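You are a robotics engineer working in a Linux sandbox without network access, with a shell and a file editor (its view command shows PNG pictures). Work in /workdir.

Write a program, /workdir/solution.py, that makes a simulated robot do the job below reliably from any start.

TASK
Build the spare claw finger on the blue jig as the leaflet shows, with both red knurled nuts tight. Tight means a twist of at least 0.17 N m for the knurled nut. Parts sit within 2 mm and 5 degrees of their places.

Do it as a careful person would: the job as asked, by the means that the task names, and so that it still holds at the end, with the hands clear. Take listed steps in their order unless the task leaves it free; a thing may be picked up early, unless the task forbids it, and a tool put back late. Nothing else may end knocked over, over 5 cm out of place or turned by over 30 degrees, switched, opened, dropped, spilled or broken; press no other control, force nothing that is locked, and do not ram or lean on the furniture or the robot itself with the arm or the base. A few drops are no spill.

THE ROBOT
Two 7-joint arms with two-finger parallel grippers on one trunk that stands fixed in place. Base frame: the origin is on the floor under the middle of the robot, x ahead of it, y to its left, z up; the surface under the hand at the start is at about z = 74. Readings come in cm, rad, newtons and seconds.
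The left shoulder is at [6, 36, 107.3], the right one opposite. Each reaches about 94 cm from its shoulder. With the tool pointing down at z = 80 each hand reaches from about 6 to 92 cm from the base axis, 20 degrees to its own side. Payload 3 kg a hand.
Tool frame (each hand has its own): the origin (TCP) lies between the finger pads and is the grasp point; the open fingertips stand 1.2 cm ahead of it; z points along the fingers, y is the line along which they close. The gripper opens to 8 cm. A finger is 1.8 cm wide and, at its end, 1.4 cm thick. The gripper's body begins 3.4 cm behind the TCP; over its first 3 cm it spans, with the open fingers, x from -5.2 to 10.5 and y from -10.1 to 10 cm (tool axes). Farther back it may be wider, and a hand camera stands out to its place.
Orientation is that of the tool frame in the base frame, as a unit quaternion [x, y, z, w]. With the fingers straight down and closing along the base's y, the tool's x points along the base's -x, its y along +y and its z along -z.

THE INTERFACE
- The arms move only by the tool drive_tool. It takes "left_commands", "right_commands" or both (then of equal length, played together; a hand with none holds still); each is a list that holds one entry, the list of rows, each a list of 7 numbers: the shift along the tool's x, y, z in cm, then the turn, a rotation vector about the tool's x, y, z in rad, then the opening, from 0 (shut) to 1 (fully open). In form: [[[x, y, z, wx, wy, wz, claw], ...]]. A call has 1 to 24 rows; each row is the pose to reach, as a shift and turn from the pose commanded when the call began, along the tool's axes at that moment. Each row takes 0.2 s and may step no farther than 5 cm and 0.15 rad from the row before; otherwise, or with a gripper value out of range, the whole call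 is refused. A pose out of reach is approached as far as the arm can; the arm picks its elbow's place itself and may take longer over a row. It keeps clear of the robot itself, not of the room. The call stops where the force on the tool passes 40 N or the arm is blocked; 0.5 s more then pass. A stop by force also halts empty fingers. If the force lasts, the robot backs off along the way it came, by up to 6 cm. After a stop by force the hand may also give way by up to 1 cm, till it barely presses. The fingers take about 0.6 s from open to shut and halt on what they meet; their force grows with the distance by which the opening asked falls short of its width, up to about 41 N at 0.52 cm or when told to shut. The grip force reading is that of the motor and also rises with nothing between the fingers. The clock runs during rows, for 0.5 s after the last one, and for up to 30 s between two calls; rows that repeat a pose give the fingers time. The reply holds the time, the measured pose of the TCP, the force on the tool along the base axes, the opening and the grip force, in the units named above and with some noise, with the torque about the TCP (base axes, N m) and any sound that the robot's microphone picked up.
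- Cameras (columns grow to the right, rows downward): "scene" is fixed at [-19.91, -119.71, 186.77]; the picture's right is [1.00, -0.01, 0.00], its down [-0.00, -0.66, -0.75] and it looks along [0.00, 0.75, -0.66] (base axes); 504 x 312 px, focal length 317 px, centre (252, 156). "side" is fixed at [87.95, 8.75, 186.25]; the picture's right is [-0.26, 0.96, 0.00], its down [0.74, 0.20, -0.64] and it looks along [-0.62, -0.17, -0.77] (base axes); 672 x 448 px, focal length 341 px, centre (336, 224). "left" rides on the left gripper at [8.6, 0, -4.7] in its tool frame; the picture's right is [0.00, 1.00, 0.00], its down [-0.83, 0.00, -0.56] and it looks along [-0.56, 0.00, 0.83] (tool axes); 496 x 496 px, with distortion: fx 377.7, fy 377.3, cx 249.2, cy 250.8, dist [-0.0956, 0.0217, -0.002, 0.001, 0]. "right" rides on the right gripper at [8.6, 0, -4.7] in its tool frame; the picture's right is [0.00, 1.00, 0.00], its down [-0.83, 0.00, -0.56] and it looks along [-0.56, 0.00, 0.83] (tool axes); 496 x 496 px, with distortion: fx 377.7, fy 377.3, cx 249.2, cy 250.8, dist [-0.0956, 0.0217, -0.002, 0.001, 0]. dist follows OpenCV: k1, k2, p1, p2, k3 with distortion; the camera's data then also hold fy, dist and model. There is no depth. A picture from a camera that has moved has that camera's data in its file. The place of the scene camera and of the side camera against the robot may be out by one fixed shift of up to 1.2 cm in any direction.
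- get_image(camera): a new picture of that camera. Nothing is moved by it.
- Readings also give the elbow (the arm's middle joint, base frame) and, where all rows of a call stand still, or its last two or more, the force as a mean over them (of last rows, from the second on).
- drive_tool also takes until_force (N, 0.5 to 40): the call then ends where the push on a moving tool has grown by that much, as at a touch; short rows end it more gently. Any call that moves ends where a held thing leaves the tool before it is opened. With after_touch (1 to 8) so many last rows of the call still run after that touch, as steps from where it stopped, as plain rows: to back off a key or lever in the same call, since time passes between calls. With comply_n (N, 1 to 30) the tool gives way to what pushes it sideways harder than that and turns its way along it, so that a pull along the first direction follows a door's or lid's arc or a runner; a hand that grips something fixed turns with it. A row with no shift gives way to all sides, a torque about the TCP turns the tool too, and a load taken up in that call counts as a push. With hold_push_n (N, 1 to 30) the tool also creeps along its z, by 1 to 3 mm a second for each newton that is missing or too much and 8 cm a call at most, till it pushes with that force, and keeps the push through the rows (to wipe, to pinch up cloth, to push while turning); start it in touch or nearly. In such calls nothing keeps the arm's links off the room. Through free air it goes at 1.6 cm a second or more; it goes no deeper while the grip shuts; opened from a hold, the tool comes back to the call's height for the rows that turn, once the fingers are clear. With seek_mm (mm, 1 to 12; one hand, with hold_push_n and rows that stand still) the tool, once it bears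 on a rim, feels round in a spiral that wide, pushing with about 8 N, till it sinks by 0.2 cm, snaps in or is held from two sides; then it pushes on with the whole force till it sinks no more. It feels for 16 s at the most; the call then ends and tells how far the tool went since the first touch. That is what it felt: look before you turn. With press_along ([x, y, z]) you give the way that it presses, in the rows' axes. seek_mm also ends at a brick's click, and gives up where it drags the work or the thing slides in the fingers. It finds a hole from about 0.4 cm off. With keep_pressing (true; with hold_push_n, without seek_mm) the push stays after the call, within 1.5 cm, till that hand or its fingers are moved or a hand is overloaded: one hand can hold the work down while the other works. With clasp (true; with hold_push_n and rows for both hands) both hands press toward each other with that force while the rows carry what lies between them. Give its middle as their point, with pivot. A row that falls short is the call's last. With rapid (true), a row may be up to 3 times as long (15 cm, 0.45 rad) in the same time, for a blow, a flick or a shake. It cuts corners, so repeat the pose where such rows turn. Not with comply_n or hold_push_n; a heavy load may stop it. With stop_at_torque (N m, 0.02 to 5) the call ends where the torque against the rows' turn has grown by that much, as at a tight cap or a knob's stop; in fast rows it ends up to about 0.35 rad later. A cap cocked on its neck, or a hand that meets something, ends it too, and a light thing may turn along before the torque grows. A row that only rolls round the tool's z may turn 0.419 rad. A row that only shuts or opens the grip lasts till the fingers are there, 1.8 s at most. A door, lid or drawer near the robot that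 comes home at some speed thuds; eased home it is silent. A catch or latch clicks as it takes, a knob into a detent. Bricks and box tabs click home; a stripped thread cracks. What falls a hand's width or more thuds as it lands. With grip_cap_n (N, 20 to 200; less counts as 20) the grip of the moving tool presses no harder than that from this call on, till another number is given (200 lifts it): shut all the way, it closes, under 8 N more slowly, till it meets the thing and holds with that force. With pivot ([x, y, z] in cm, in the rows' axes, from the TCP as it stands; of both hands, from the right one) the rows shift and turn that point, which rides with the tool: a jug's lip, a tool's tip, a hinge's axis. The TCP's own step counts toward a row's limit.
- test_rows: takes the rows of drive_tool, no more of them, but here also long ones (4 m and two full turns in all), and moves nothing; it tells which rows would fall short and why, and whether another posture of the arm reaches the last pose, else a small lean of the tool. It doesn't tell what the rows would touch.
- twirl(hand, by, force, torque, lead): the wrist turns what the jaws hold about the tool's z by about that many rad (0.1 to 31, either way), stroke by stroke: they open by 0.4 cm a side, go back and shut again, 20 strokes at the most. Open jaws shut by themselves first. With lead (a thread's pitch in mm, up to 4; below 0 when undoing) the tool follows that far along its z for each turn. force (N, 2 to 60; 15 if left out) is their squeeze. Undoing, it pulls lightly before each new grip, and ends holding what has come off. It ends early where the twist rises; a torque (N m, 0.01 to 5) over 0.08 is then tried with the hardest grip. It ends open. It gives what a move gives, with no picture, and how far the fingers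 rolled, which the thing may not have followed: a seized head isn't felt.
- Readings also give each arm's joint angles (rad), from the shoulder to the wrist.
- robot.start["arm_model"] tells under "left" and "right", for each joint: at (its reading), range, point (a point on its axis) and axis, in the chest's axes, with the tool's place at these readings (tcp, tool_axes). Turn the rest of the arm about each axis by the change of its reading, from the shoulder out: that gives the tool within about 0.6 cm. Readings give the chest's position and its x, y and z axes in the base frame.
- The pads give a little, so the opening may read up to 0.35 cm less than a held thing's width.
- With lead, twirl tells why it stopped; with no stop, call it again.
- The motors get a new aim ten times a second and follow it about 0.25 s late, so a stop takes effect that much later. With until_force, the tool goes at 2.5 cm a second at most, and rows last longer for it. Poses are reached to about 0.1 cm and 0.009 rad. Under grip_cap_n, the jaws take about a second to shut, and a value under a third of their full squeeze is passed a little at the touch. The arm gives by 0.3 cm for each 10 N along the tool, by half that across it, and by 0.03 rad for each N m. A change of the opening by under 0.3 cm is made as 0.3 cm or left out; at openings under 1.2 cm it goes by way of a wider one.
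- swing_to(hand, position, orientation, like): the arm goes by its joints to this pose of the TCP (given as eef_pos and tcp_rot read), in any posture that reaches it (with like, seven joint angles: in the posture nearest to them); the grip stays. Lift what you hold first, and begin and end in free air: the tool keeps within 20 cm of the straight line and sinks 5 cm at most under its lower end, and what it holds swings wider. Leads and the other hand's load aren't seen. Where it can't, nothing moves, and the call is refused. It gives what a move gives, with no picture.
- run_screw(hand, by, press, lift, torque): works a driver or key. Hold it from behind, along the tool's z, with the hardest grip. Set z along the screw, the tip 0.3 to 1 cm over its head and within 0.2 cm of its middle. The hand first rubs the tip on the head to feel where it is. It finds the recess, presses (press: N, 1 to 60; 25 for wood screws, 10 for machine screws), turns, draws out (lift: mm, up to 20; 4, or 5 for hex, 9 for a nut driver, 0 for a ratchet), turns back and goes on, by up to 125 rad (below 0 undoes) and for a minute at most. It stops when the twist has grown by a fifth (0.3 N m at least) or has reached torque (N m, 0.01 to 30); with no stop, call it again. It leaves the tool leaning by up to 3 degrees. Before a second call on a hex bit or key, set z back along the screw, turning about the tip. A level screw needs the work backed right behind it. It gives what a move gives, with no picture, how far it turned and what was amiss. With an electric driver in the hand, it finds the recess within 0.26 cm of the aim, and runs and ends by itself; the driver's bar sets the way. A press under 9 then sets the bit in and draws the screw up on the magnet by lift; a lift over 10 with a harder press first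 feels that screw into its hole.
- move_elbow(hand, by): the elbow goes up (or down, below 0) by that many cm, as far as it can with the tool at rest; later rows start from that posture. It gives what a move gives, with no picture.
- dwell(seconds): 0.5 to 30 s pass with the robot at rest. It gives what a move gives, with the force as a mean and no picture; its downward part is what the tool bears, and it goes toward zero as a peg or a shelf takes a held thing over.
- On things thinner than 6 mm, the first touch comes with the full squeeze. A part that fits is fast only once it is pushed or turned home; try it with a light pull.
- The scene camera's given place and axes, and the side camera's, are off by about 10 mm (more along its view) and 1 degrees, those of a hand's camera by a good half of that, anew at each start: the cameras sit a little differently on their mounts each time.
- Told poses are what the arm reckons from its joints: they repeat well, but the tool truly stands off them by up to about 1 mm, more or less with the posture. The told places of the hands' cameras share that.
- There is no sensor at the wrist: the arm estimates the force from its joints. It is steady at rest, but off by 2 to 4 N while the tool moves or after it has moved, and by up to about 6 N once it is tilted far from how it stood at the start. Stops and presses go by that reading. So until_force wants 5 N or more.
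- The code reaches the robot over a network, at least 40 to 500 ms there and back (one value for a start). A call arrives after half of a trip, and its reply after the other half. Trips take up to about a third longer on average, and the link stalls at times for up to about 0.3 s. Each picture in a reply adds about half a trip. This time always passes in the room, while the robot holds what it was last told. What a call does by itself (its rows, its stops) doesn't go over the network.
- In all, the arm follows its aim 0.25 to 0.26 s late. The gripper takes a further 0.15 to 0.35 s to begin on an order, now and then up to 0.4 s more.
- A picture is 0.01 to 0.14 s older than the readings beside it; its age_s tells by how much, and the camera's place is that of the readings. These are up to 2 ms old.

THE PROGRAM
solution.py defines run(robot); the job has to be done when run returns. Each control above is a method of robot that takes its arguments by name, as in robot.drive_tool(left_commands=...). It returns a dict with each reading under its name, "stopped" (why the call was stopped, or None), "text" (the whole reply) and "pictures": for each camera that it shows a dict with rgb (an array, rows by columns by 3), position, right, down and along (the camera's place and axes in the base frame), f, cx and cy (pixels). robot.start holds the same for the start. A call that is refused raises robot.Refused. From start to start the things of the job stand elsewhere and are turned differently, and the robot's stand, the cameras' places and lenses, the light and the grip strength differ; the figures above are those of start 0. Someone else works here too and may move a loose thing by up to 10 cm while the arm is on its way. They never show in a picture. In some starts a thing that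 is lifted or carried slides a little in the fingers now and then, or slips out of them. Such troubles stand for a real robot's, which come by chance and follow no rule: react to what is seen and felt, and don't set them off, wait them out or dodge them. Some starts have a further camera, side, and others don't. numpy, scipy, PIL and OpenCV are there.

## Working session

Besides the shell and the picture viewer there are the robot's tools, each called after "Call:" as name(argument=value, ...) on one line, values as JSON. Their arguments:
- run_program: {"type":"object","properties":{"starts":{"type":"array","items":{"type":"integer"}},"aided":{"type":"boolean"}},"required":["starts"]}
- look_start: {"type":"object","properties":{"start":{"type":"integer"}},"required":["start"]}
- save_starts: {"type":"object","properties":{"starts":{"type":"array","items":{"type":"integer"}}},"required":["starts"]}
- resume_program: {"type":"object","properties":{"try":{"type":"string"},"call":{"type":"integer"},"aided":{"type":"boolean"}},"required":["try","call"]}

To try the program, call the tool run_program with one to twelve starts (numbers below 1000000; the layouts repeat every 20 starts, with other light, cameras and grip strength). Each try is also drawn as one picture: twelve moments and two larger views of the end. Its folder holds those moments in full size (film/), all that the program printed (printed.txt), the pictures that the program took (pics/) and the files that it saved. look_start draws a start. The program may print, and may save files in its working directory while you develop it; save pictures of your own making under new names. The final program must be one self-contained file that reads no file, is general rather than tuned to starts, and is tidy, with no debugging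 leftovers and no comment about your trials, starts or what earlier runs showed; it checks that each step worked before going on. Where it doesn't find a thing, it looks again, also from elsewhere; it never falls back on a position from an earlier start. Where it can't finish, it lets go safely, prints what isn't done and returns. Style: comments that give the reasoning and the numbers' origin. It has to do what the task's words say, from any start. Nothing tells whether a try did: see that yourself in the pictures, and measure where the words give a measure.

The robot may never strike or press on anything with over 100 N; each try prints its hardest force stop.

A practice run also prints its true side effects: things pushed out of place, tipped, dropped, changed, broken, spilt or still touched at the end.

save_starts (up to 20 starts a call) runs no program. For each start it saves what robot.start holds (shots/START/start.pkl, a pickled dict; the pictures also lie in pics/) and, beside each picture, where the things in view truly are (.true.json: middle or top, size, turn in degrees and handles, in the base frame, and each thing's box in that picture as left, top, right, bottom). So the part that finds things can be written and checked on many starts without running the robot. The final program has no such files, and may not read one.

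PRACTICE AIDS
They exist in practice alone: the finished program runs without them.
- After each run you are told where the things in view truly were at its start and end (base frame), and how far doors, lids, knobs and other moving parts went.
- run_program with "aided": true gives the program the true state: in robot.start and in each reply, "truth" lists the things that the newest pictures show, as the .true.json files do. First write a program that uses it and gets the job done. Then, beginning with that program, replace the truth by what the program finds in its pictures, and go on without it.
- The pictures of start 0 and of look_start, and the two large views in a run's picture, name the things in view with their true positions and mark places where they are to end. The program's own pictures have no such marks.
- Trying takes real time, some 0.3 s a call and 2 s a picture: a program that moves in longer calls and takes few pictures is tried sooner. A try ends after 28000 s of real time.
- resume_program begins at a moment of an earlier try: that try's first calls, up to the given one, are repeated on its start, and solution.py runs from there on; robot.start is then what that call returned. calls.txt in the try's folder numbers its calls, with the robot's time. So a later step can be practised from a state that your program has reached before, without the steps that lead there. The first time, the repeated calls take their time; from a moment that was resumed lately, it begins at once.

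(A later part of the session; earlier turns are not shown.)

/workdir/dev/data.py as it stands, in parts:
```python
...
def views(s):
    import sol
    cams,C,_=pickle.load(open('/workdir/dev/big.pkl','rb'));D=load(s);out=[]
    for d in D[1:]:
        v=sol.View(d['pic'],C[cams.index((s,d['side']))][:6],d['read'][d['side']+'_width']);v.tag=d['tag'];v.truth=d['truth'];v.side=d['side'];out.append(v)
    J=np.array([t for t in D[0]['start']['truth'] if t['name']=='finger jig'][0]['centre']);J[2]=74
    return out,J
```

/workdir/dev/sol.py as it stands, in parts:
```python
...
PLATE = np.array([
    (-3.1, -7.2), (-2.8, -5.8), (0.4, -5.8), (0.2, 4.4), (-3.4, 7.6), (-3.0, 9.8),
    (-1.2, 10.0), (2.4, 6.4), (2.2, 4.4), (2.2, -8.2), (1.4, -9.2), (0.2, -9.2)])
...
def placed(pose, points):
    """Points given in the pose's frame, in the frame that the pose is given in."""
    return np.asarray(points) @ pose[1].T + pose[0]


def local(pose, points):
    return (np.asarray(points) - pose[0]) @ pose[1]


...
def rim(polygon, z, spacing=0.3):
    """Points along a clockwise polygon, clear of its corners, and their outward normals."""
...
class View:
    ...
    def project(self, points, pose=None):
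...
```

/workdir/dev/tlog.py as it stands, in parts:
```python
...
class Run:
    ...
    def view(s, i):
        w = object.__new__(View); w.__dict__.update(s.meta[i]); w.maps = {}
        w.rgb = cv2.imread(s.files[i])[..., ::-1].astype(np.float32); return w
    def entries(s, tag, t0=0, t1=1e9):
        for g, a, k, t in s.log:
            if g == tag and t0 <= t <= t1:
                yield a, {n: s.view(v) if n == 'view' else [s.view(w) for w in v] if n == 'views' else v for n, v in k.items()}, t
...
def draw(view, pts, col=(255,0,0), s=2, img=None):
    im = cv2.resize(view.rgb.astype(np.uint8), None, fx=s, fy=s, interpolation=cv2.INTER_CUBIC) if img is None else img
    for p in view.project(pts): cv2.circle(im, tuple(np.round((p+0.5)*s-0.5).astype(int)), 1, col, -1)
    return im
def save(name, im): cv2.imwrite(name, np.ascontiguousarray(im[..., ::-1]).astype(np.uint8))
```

```bash
cd /workdir/runs; for s in 80 82 84 85 86 87 90 92; do echo "== $s"; grep 'STRESS\|Setback\|drag\|!!' 029_start$s/log.txt | sed -E 's/Setback: the //; s/STRESS //; s/ +/ /g' | grep -v 'did not get where' | cut -c1-110 | awk '{k=$0; sub(/^ ?[0-9.]+ /,"",k); if (k==p) n++; else {if (n) printf " x%d", n+1; printf "\n%s", $0; n=0}; p=k} END {if (n) printf " x%d", n+1; print ""}' | tr '\n' '|'; echo; done
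```

```text
== 80
| 118.5 drop bolt right [ 57.07 -11.51 85.13]| 349.2 drop spacer right [ 57.24 -24.1 83.15]| 477.7 drop roller right [ 50. -20.73 83.68]| 565.6 hand cannot get near enough to look| 565.6 Setback: no roller is to be seen| 619.6 drop roller right [48.98 -8.33 83.56]| 694.1 drop roller right [49.65 -9.71 83.99]| 834.7 drop bushing right [46.39 -9.54 86.62]|1039.8 !! ['stopped in row 5 (left hand): the held thing left the tool; the commanded pose is now the measured|
== 82
| 91.9 drop bolt right [51.93 -9.11 85.24]| 162.9 drop bolt right [53.75 -5.77 85.14]| 239.9 drop bolt right [58.62 -1.94 85.2 ]| 479.4 drop plate left [49.75 15.03 82.78]| 507.4 fingers shut to 0.00 cm, which is not the plate's width x3| 591.6 !! ['stops so far: 1, the hardest at 40 N', 'stopped in row 1 (left hand): the force on the tool passed| 592.9 fingers shut to 0.00 cm, which is not the plate's width| 804.1 drop spacer right [59.61 13.85 83.3 ]| 898.3 drop spacer right [59.43 15.8 83.23]|
== 84
| 141.2 drop bolt right [ 44.27 -10.39 85.01]| 270.3 drop bolt right [44.89 -1.15 85.88]| 382.0 drop bolt right [43.8 -1.79 86.69]| 631.8 drop plate left [51.15 5.13 82.9 ]| 661.8 fingers shut to 0.00 cm, which is not the plate's width x19|
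== 85
| 193.9 drop bolt left [41.79 15.17 86.11]| 285.6 drop bolt right [41.78 13.33 83.01]| 390.0 drop bolt right [43.11 13.31 85.7 ]| 867.2 bushing is not where it was seen|
== 86
| 86.2 drop bolt right [55.47 -8.57 85.16]| 222.2 bolt has been moved x3| 472.8 drop plate left [47.99 8.41 82.83]| 498.5 fingers shut to 0.00 cm, which is not the plate's width x19|
== 87
| 243.3 drop spacer right [52.91 10.05 82.94]| 349.6 Setback: no spacer is to be seen| 381.3 spacer is not where it was seen| 468.9 Setback: no spacer is to be seen| 497.6 spacer is not where it was seen x4| 640.4 Setback: no spacer is to be seen| 671.1 spacer is not where it was seen x2| 853.5 Setback: no spacer is to be seen| 888.3 spacer is not where it was seen x6|
== 90
| 144.3 drop bolt right [61.21 2.14 85.16]| 277.3 hand cannot get near enough to look x3| 600.7 Setback: no bolt is to be seen| 713.0 hand cannot get near enough to look|1316.2 drop nut right [ 53.79 -10.58 83.12]|1371.7 nut is not where it was seen|1419.4 drop nut right [56. -7.41 83.05]|1512.1 !! ['heard: thud', 'stopped in row 13 (left hand): the held thing left the tool; the commanded pose is |1512.1 Setback: row 1 steps farther than a row can; nothing moved|
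== 92
| 105.5 !! ['stopped in row 3 (right hand): the held thing left the tool; the commanded pose is now the measure| 301.8 !! ['stopped in row 4 (left hand): the held thing left the tool; the commanded pose is now the measured| 369.4 drop plate left [50.82 19.43 82.78]| 405.6 drop plate left [53.79 25.86 82.84]| 479.8 !! ['stopped in row 4 (left hand): the held thing left the tool; the commanded pose is now the measured| 658.2 spacer has been moved| 715.9 drop spacer right [ 63.48 -12.32 83.16]| 798.7 drop spacer right [61.2 -9.37 83.25]|1010.3 drop roller right [51.95 -0.87 84.26]|1108.5 drop roller right [51.84 0.04 83.52]|1311.0 !! ['stopped in row 4 (right hand): the held thing left the tool; the commanded pose is now the measure|
```

```bash
cd /workdir/runs; grep -v '??' 029_start84/log.txt | awk '$1>630 && $1<700' | cut -c1-200; echo; grep -v '??' 029_start82/log.txt | awk '$1>478 && $1<680' | grep -v 'audit\|jig\|==' | cut -c1-200
```

```text
 631.8 STRESS drop plate left [51.15  5.13 82.9 ]
 634.9 Setback: the left hand did not get where it was sent
 634.9 == call 385 done 2 [] [ 0.7  0.4 -0.1  2.2  0.   0.5 -1. ] [-0.2 -0.4  0.2  2.8  0.1  0.8 -1.7]
 644.4 jig: [-0.01  0.02] 0.03 False 
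 644.4 audit: 
 650.1 plate: 0.88 [49.95  5.78 74.31] z[0. 0. 1.] x-5 
 653.1 plate: 0.88 [49.96  5.78 74.23] z[0.05 0.01 1.  ] x-5 
 659.1 at grip: 0.07 [-0.03  0.06  0.02] 
 661.8 Setback: the fingers shut to 0.00 cm, which is not the plate's width
 661.8 == call 405 done 2 [] [ 0.6  0.6 -0.   2.2  0.1  0.5 -1.2] [-0.2 -0.4  0.2  2.8  0.1  0.8 -1.7]
 677.3 jig: [-0.01  0.01] 0.04 False 
 677.3 audit: 
 683.0 plate: 0.90 [49.95  5.81 74.29] z[0. 0. 1.] x-5 
 685.2 plate: 0.87 [49.95  5.8  74.31] z[0. 0. 1.] x-5 
 691.2 at grip: 0.06 [ 0.04  0.04 -0.03] 
 693.9 Setback: the fingers shut to 0.00 cm, which is not the plate's width
 693.9 == call 426 done 2 [] [ 0.6  0.6  0.   2.2 -0.   0.4 -1.1] [-0.2 -0.4  0.2  2.8  0.1  0.8 -1.7]

 479.4 STRESS drop plate left [49.75 15.03 82.78]
 482.3 Setback: the left hand did not get where it was sent
 496.9 plate: 0.85 [48.51 15.46 73.92] z[0.11 0.03 0.99] x1 
 499.0 plate: 0.85 [48.5  15.49 74.2 ] z[0.09 0.01 1.  ] x1 
 504.6 at grip: 0.05 [-0.04 -0.02  0.03] 
 507.4 Setback: the fingers shut to 0.00 cm, which is not the plate's width
 526.9 plate: 0.84 [47.48 15.53 73.93] z[0.11 0.03 0.99] x-2 
 529.1 plate: 0.70 [47.49 15.56 74.21] z[0.08 0.01 1.  ] x-2 
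 533.8 at grip: 0.03 [ 0.03  0.01 -0.01] 
 536.8 Setback: the fingers shut to 0.00 cm, which is not the plate's width
 555.8 plate: 0.83 [46.85 15.55 73.94] z[0.11 0.02 0.99] x-4 
 557.9 plate: 0.70 [46.8  15.59 74.23] z[0.07 0.01 1.  ] x-4 
 561.7 at grip: 0.02 [ 0.01 -0.01 -0.01] 
 564.3 Setback: the fingers shut to 0.00 cm, which is not the plate's width
 584.4 plate: 0.87 [47.99 15.49 73.95] z[0.1  0.02 0.99] x-6 
 586.5 plate: 0.75 [47.96 15.52 74.24] z[0.07 0.   1.  ] x-6 
 590.3 at grip: 0.06 [ 0.01 -0.02  0.06] 
 591.6    !! ['stops so far: 1, the hardest at 40 N', 'stopped in row 1 (left hand): the force on the tool passed its limit at 40 N (the readings are from after the stop); the commanded pose is now th
 592.9 Setback: the fingers shut to 0.00 cm, which is not the plate's width
 611.6 plate: 0.85 [47.19 15.61 73.95] z[0.1  0.02 0.99] x-8 
 613.6 plate: 0.87 [47.18 15.64 74.19] z[0.08 0.   1.  ] x-8 
 618.5 at grip: 0.13 [-0.02 -0.11 -0.05] 
 624.4 inspect: plate 0.85 [ 0.73 -1.13  1.36] [ 0.12 -0.07 -0.17] [-2.11  1.05  0.43] | TRUE [ 0.21 -0.13 -0.2 ] y-83 t3
 655.0 sits: bolt 0.53 [-0.05  0.06 -0.16] 1.38 | TRUE [ 0.01 -0.01 -0.  ] y-147 t0
 661.7 sits: bolt 0.50 [-0.04  0.09 -0.21] 1.74 | TRUE [-0.01  0.01 -0.01] y-146 t0
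 669.0 plate: 0.88 [46.97 37.93 76.49] z[0. 0. 1.] x8 
 671.9 plate: 0.94 [46.96 37.92 76.5 ] z[ 0. -0.  1.] x8 
 675.9 at grip: 0.06 [ 0.01  0.   -0.06] 
```

```bash
cd /workdir/dev; cat > t7.py <<'E'
from tlog import *
rows=[]
for name, t0 in (('029_start84', 650), ('029_start86', 490)):
    r = Run(name)
    es = list(r.entries('plate', t0, t0+60))
    a, k, t = es[1]
    rows.append(np.hstack([draw(v, placed(a[1], rim(PLATE, 0)[0]), s=1) for v in k['views']] + [r.view(k['views'][-1].id+1).rgb.astype(np.uint8)]))
save('a.png', np.vstack(rows))
E
python3 t7.py; sed -n '/^def fit_plate/,$p' ../src/d_jig.py
```

```text
def fit_plate(views, pose, spread=(1, 1, 1, 0.05, 0.05, 0.1), reaches=(12, 6, 3, 2)):
    return fit_edges(views, "plate", rim(PLATE, -0.06), pose, spread, reaches, 0.9)


def levelled(views, pose):
    """A plate that leans by under 3 degrees lies level."""
    if pose[1][2, 2] < np.cos(np.radians(3)):
        return pose
    level = pose[0], yawed(np.arctan2(pose[1][1, 0], pose[1][0, 0]))
    return fit_plate(views, level, (1, 1, 1, 1e-5, 1e-5, 0.1), (4, 2))[1]


def find_plates(views, middle, half):
    """The poses of the plates near `middle`: on their rails, on the table or on the bolts."""
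    found = []
    for z in (TABLE + 2.5, TABLE + 1, TABLE + 5.5):
        plan, grid = from_above(views, "plate", middle, half, z, 0.3)
        # What is grey all round the outline, such as the leaflet, scores nothing.
        layers = [(box(-4.5, 3.5, -10, 11), -0.4), (PLATE, 1)]
        for score, pose in match(plan, grid, layers, np.radians(np.arange(0, 360, 4)), 3):
            if score > 15:
                share, pose = fit_plate(views, pose)
                if share > 0.45 and all(np.linalg.norm(pose[0] - other[0]) > 1 for other in found):
                    found.append(pose)
    return foundTraceback (most recent call last):
  File "/workdir/dev/t7.py", line 8, in <module>
    save('a.png', np.vstack(rows))
                  ~~~~~~~~~^^^^^^
    return _nx.concatenate(arrs, 0, dtype=dtype, casting=casting)
           ~~~~~~~~~~~~~~~^^^^^^^^^^^^^^^^^^^^^^^^^^^^^^^^^^^^^^^
ValueError: all the input array dimensions except for the concatenation axis must match exactly, but along dimension 1, the array at index 0 has size 1488 and the array at index 1 has size 992
```

View /workdir/dev/a.png

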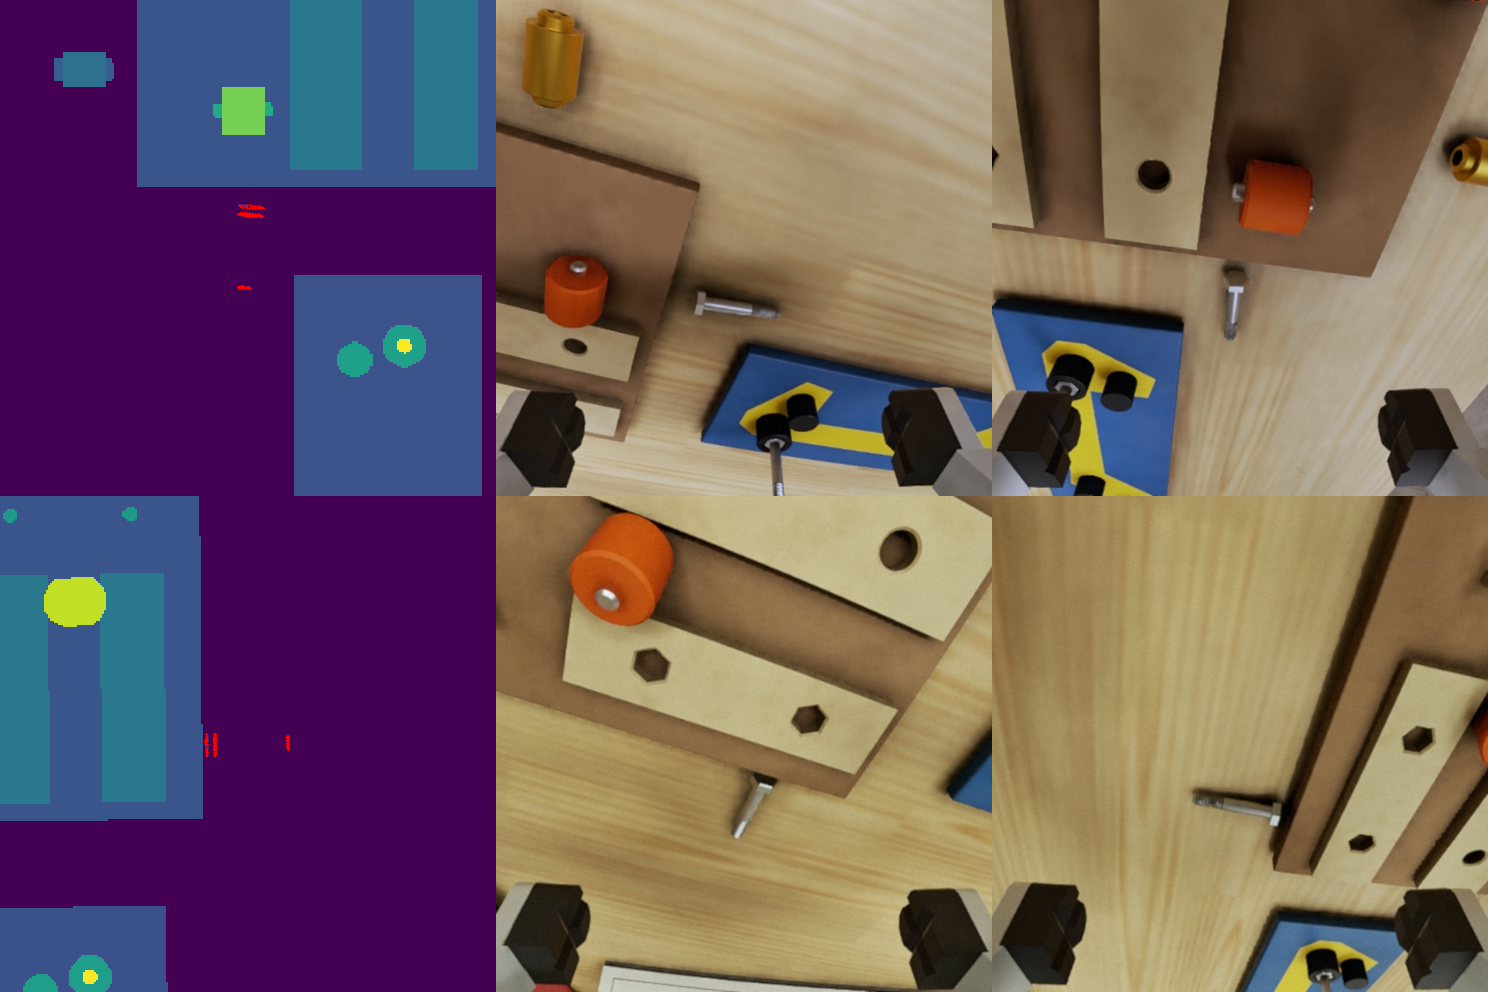

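```bash
cd /workdir/runs; grep -v '??' 029_start87/log.txt | awk '$1>243 && $1<560' | grep 'survey\|locate\|Setb' | sed -E 's/(nut|roller|bushing) \[[^]]*\] //g' | cut -c1-170; echo; grep -v '??' 029_start90/log.txt | awk '($1>144 && $1<800) || ($1>1490 && $1<1520)' | grep 'survey\|locate\|Setb\|!!\|XX\|grip\|hand over\|inspect' | sed -E 's/(nut|roller|bushing|spacer) \[[^]]*\] //g' | cut -c1-220; echo; grep -v '??' 029_start80/log.txt | awk '$1>477 && $1<620' | grep 'survey\|locate\|Setb' | sed -E 's/(nut|bushing) \[[^]]*\] //g' | cut -c1-170; echo;  grep -v '??' 029_start86/log.txt | awk '$1>86 && $1<400' | grep 'last look\|locate\|Setb\|grip:' | cut -c1-170
```

```text
 245.9 Setback: the right hand did not get where it was sent
 282.3 survey: {'spacer': 1} 
 302.6 survey: {'spacer': 1} 
 318.8 survey: {'spacer': 1} 
 335.8 survey: {'spacer': 1} 
 349.6 survey: {'spacer': 1} 
 349.6 Setback: no spacer is to be seen
 365.5 survey: spacer [52.99  9.38 75.88] {} 
 381.3 locate: spacer 0.45 [52.77  9.89 76.04] z[0.18 0.21 0.96] x9 | TRUE [ 0.13  0.11 -0.04] y-55 t0
 381.3 Setback: the spacer is not where it was seen
 395.8 survey: {'spacer': 1} 
 418.9 survey: {'spacer': 1} 
 438.7 survey: {'spacer': 1} 
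 455.1 survey: {'spacer': 1} 
 468.9 survey: {'spacer': 1} 
 468.9 Setback: no spacer is to be seen
 483.6 survey: spacer [52.92  9.15 76.55] {} 
 497.6 locate: spacer 0.50 [52.79  9.91 76.17] z[0.47 0.14 0.87] x18 | TRUE [ 0.11  0.09 -0.17] y-55 t0
 497.6 Setback: the spacer is not where it was seen
 513.4 survey: spacer [52.68  7.58 77.77] {} 
 528.0 locate: spacer 0.25 [53.06  7.57 77.43] z[0.09 0.8  0.59] x30 | TRUE [-0.16  2.43 -1.43] y-55 t0
 528.0 Setback: the spacer is not where it was seen
 539.5 survey: spacer [ 30.24 -17.78  74.86] {} 
 554.7 locate: spacer 0.01 [ 30.22 -17.69  74.71] z[ 0.69 -0.04  0.72] x-36 | TRUE [24.08 22.09  3.09] y-142 t0
 554.7 Setback: the spacer is not where it was seen

 147.3 Setback: the right hand did not get where it was sent
 190.6 survey: {'bolt': 1} 
 219.8 survey: {'bolt': 1} 
 240.9 survey: {'bolt': 1} 
 261.6 survey: {'bolt': 1} 
 277.3 survey: bolt [59.09 45.17 75.07] {} 
 277.3 Setback: the hand cannot get near enough to look
 295.5 survey: {'bolt': 1} 
 324.7 survey: {'bolt': 1} 
 347.8 survey: {'bolt': 1} 
 368.5 survey: {'bolt': 1} 
 384.4 survey: bolt [58.98 45.31 75.01] {} 
 384.4 Setback: the hand cannot get near enough to look
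 405.5 survey: {'bolt': 1} 
 432.1 survey: {'bolt': 1} 
 454.5 survey: {'bolt': 1} 
 475.4 survey: {'bolt': 1} 
 491.2 survey: bolt [58.94 45.34 75.01] {} 
 491.2 Setback: the hand cannot get near enough to look
 512.9 survey: {'bolt': 1} 
 541.9 survey: {'bolt': 1} 
 565.0 survey: {'bolt': 1} 
 585.8 survey: {'bolt': 1} 
 600.7 survey: {'bolt': 1} 
 600.7 Setback: no bolt is to be seen
 621.4 survey: {'bolt': 1} 
 648.3 survey: {'bolt': 1} 
 672.0 survey: {'bolt': 1} 
 692.5 survey: {'bolt': 1} 
 713.0 survey: bolt [49.99 41.5  75.19] {} 
 713.0 Setback: the hand cannot get near enough to look
 739.9 survey: {'bolt': 1} 
 769.5 survey: bolt [61.14  2.15 76.86] {} 
 786.8 locate: bolt 0.51 [61.11  2.11 77.06] z[0. 0. 1.] x0 | TRUE [-0.01 -0.01 -0.06] y-52 t0
 786.8 grip: build it in 1.90 [61.11  2.11 78.56] z[-0. -0. -1.] x15 
 795.4 at grip: 0.05 [ 0.    0.01 -0.05] 
1500.4 hand over: 0.08 0.95 89.58 [0.   1.   0.01] 
1512.1    !! ['heard: thud', 'stopped in row 13 (left hand): the held thing left the tool; the commanded pose is now the measured one']
1512.1 Setback: row 1 steps farther than a row can; nothing moved

 480.4 Setback: the right hand did not get where it was sent
 525.6 survey: roller [ 46.63 -21.22  76.15] {} 
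 540.2 locate: roller 0.89 [ 46.64 -21.22  76.23] z[ 1.    0.09 -0.01] x-88 | TRUE [-0.04 -0.08 -0.03] y-85 t90
 565.6 Setback: the hand cannot get near enough to look
 565.6 Setback: no roller is to be seen
 590.0 survey: roller [41.54 -4.94 75.22] {} 
 603.6 locate: roller 0.90 [41.56 -4.87 75.28] z[-0.01  0.42  0.91] x1 | TRUE [ 0.04 -0.03  0.02] y-103 t24

  89.0 Setback: the right hand did not get where it was sent
 170.7 locate: bolt 0.50 [ 56.47 -13.61  77.1 ] z[-0.  0.  1.] x-0 | TRUE [ 0.03  0.01 -0.  ] y143 t0
 170.7 grip: build it in 1.90 [ 56.47 -13.61  78.6 ] z[ 0. -0. -1.] x-0 
 173.9 last look: 0.54 [-0. -0.  0.] 
 178.4 at grip: 0.03 [0.02 0.01 0.01] 
 218.2 locate: bolt 0.49 [55.3  -8.58 77.06] z[-0.  0.  1.] x-0 | TRUE [ 0.1   0.08 -0.06] y32 t0
 218.2 grip: build it in 1.90 [55.3  -8.58 78.56] z[ 0. -0. -1.] x-19 
 222.2 last look: 0.20 [ 0.02  0.01 -0.  ] 
 222.2 Setback: the bolt has been moved
 276.8 locate: bolt 0.49 [55.27 -8.57 77.06] z[-0. -0.  1.] x-0 | TRUE [ 0.13  0.07 -0.06] y32 t0
 276.8 grip: build it in 1.90 [55.27 -8.57 78.56] z[ 0.  0. -1.] x-25 
 280.8 last look: 0.25 [ 0.03  0.01 -0.  ] 
 280.8 Setback: the bolt has been moved
 338.7 locate: bolt 0.50 [55.3  -8.56 77.06] z[-0.  0.  1.] x-0 | TRUE [ 0.1   0.06 -0.06] y32 t0
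 338.7 grip: build it in 1.90 [55.3  -8.56 78.56] z[ 0. -0. -1.] x-30 
 344.5 last look: 0.20 [ 0.02  0.01 -0.  ] 
 344.5 Setback: the bolt has been moved
```

```bash
cd /workdir/dev; cat ../src/c_maps.py; cat > t7.py <<'E'
from tlog import *
def tiles(views, kind, c, half=3.5):
    out=[]
    for v in views[:3]:
        p = v.project(c); s = half*v.focal[0]/local(v.pose, c)[2]
        M = np.array([[100/s,0,100-p[0]*100/s],[0,100/s,100-p[1]*100/s]])
        m = v[kind]; m = np.where(np.isnan(m)[...,None], (0,0,255), (np.nan_to_num(m)*255)[...,None]*np.ones(3)).astype(np.float32)
        out += [cv2.warpAffine(v.rgb, M, (200,200)), cv2.warpAffine(m, M, (200,200))]
    while len(out) < 6: out.append(np.zeros((200,200,3)))
    return np.hstack(out)
if __name__ == '__main__':
    rows=[]
    r = Run('029_start87'); c = np.array([52.9,10,76])
    rows.append(tiles(next(r.entries('survey', 295))[1]['views'], 'spacer', c))
    rows.append(tiles(next(r.entries('locate', 380))[1]['views'], 'spacer', c))
    r = Run('029_start90'); c = np.array([61.1,2.1,77.0])
    rows.append(tiles(next(r.entries('survey', 215))[1]['views'], 'bolt', c))
    r = Run('029_start86'); c = np.array([55.4,-8.5,77.0])
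    vs = next(r.entries('locate', 215))[1]['views']
    rows.append(tiles(vs[:2] + [r.view(vs[-1].id+1)], 'bolt', c))
    save('a.png', np.vstack(rows))
E
python3 t7.py
```

```text
def finger_pieces(opening):
    """Corners of the convex pieces of both fingers in the tool frame.

    The pad is 1.8 wide, 1.4 thick at its end and rounded there; behind it the
    finger slants outward to the gripper's body.
    """
    tip = [(0.5, 0, 1.4, 1.2), (0.9, 0, 1.4, 0.8), (0.9, 0, 1.6, -0.7)]
    shank = [(0.95, 0.9, 1.8, -0.7), (1.05, 1.3, 2.7, -3.0), (1.05, 1.3, 2.7, -3.6)]
    return [np.array([(sx * x, side * (opening / 2 + y), z)
                      for x, inner, outer, z in piece for y in (inner, outer) for sx in (-1, 1)])
            for side in (-1, 1) for piece in (tip, shank)]


def clear_map(view, margin=3):
    """1 where the picture shows the room, 0 at its border and on the own fingers."""
    clear = np.zeros(view.rgb.shape[:2], np.uint8)
    clear[3:-3, 3:-3] = 1
    for piece in finger_pieces(view.opening):
        hull = cv2.convexHull(view.project(placed(view.tool, piece)).round().astype(np.int32))
        cv2.fillConvexPoly(clear, hull, 0)
        cv2.polylines(clear, [hull], True, 0, 2 * margin)
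    return clear


def blue_map(view):
    red, _, blue = view.rgb.transpose(2, 0, 1)
    return blue - red


def yellow_map(view):
    red, green, blue = view.rgb.transpose(2, 0, 1)
    return (red + green) / 2 - blue


def jig_map(view):
    """+1 on the jig's blue, -1 on its yellow, 0 elsewhere."""
    red, green, blue = cv2.blur(view.rgb, (3, 3)).transpose(2, 0, 1) + 4
    return 1.0 * ((blue > 1.3 * red) & (blue > 1.1 * green)) - ((blue < 0.4 * green) & (green > 0.7 * red))


def ramp(values, low, high):
    return np.clip((values - low) / (high - low), 0, 1)


def tone_map(view):
    """Per pixel: greyness, hue and brightness.

    Table and boards are all of wood, whose blue-to-red ratio lies on one line
    over brightness. Greyness is the height above that line, so it does not
    depend on the light or the camera's cast. Hue is 0 for red, 1 for yellow.
    """
    red, green, blue = cv2.GaussianBlur(view.rgb, (0, 0), 0.6).transpose(2, 0, 1) + 6
    ratio, hue = blue / red, (green - blue) / np.maximum(red - blue, 4)
    wood = (view["clear"] > 0) & (ratio > 0.25) & (ratio < 0.8) & (hue > 0.35) & (red > 50)
    # Two made-up points on the usual line keep the fit sound where little wood shows.
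    line = np.polyfit(np.r_[red[wood][::7], [60, 220] * 50], np.r_[ratio[wood][::7], [0.42, 0.66] * 50], 1)
    return np.dstack([ratio - np.polyval(line, red), hue, np.maximum(red - 0.6 * blue, 0.45 * blue)])


def vivid_map(low, high):
    def vivid(view):
        grey, hue, bright = view["tone"].transpose(2, 0, 1)
        return (ramp(grey, -0.08, -0.2) * ramp(hue, low - 0.04, low + 0.04)
                * ramp(hue, high + 0.04, high - 0.04) * ramp(bright, 22, 38))
    return vivid


def nut_map(view):
    """Red, but for the bore: a spot much darker than the red that encloses it."""
    red = vivid_map(-0.3, 0.16)(view)
    bright = red * view["tone"][..., 2]
    around = cv2.morphologyEx(bright, cv2.MORPH_CLOSE, cv2.getStructuringElement(cv2.MORPH_ELLIPSE, (25, 25)))
    return red * ramp(view["tone"][..., 2] / (around + 1), 0.5, 0.7)


def near_blue(view, size):
    return cv2.dilate(np.uint8((view["tone"][..., 0] > 0.9) & (view["tone"][..., 2] > 25)), np.ones((size, size))) > 0


def brass_map(view):
    """Glints, and yellow that may be the jig's, tell nothing."""
    grey, hue, _ = view["tone"].transpose(2, 0, 1)
    unsure = (near_blue(view, 61) & (hue > 0.75) & (grey < 0)) | ((view.rgb[..., 1] > 240) & (hue > 0.75))
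    return np.where(unsure, np.nan, vivid_map(0.33, 1.0)(view))


def steel_map(view):
    grey, _, bright = view["tone"].transpose(2, 0, 1)
    # Against the light the table has a grey sheen. Where the jig's blue blurs into wood, a grey seam arises.
    sheen = cv2.medianBlur(np.uint8(1000 * np.clip(grey, 0, 0.2)), 61) / 1000
    seam = near_blue(view, 7) & (grey < 0.9)
    return np.where(seam, np.nan, ramp(grey - sheen, 0.05, 0.2) * ramp(bright, 18, 28) * (grey < 0.9))


def dark_map(view):
    grey, _, bright = view["tone"].transpose(2, 0, 1)
    return ramp(bright - 60 * np.clip(grey, 0, 0.35), 36, 18)


def brown_map(view):
    """1 on wood that is redder than the table, -1 on other wood."""
    hue, wood = view["tone"][..., 1], 1 - view["foreign"]
    table = np.percentile(hue[wood > 0], 70) if wood.any() else 0
    return wood * (2 * ramp(table - hue, 0.05, 0.15) - 1)


def plate_map(view):
    grey, _, bright = view["tone"].transpose(2, 0, 1)
    return 100 * ramp(grey, 0.02, 0.3) * ramp(grey, 0.9, 0.6) * ramp(bright, 20, 45)


def foreign_map(view):
    """1 on all that is not wood."""
    return abs(view["tone"][..., 0]) > 0.12


def slope_map(rightward, downward):
    return lambda view: cv2.Sobel(cv2.GaussianBlur(view.rgb, (0, 0), 0.8), -1, rightward, downward) / 8


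MAPS = {"clear": clear_map, "blue": blue_map, "yellow": yellow_map, "jig": jig_map, "tone": tone_map,
        "brown": brown_map, "light": lambda view: view.rgb[..., 1], "plate": plate_map, "foreign": foreign_map,
        "rightward": slope_map(1, 0), "downward": slope_map(0, 1),
        "bolt": steel_map, "spacer": dark_map, "nut": nut_map, "roller": vivid_map(0.1, 0.45), "bushing": brass_map}
```

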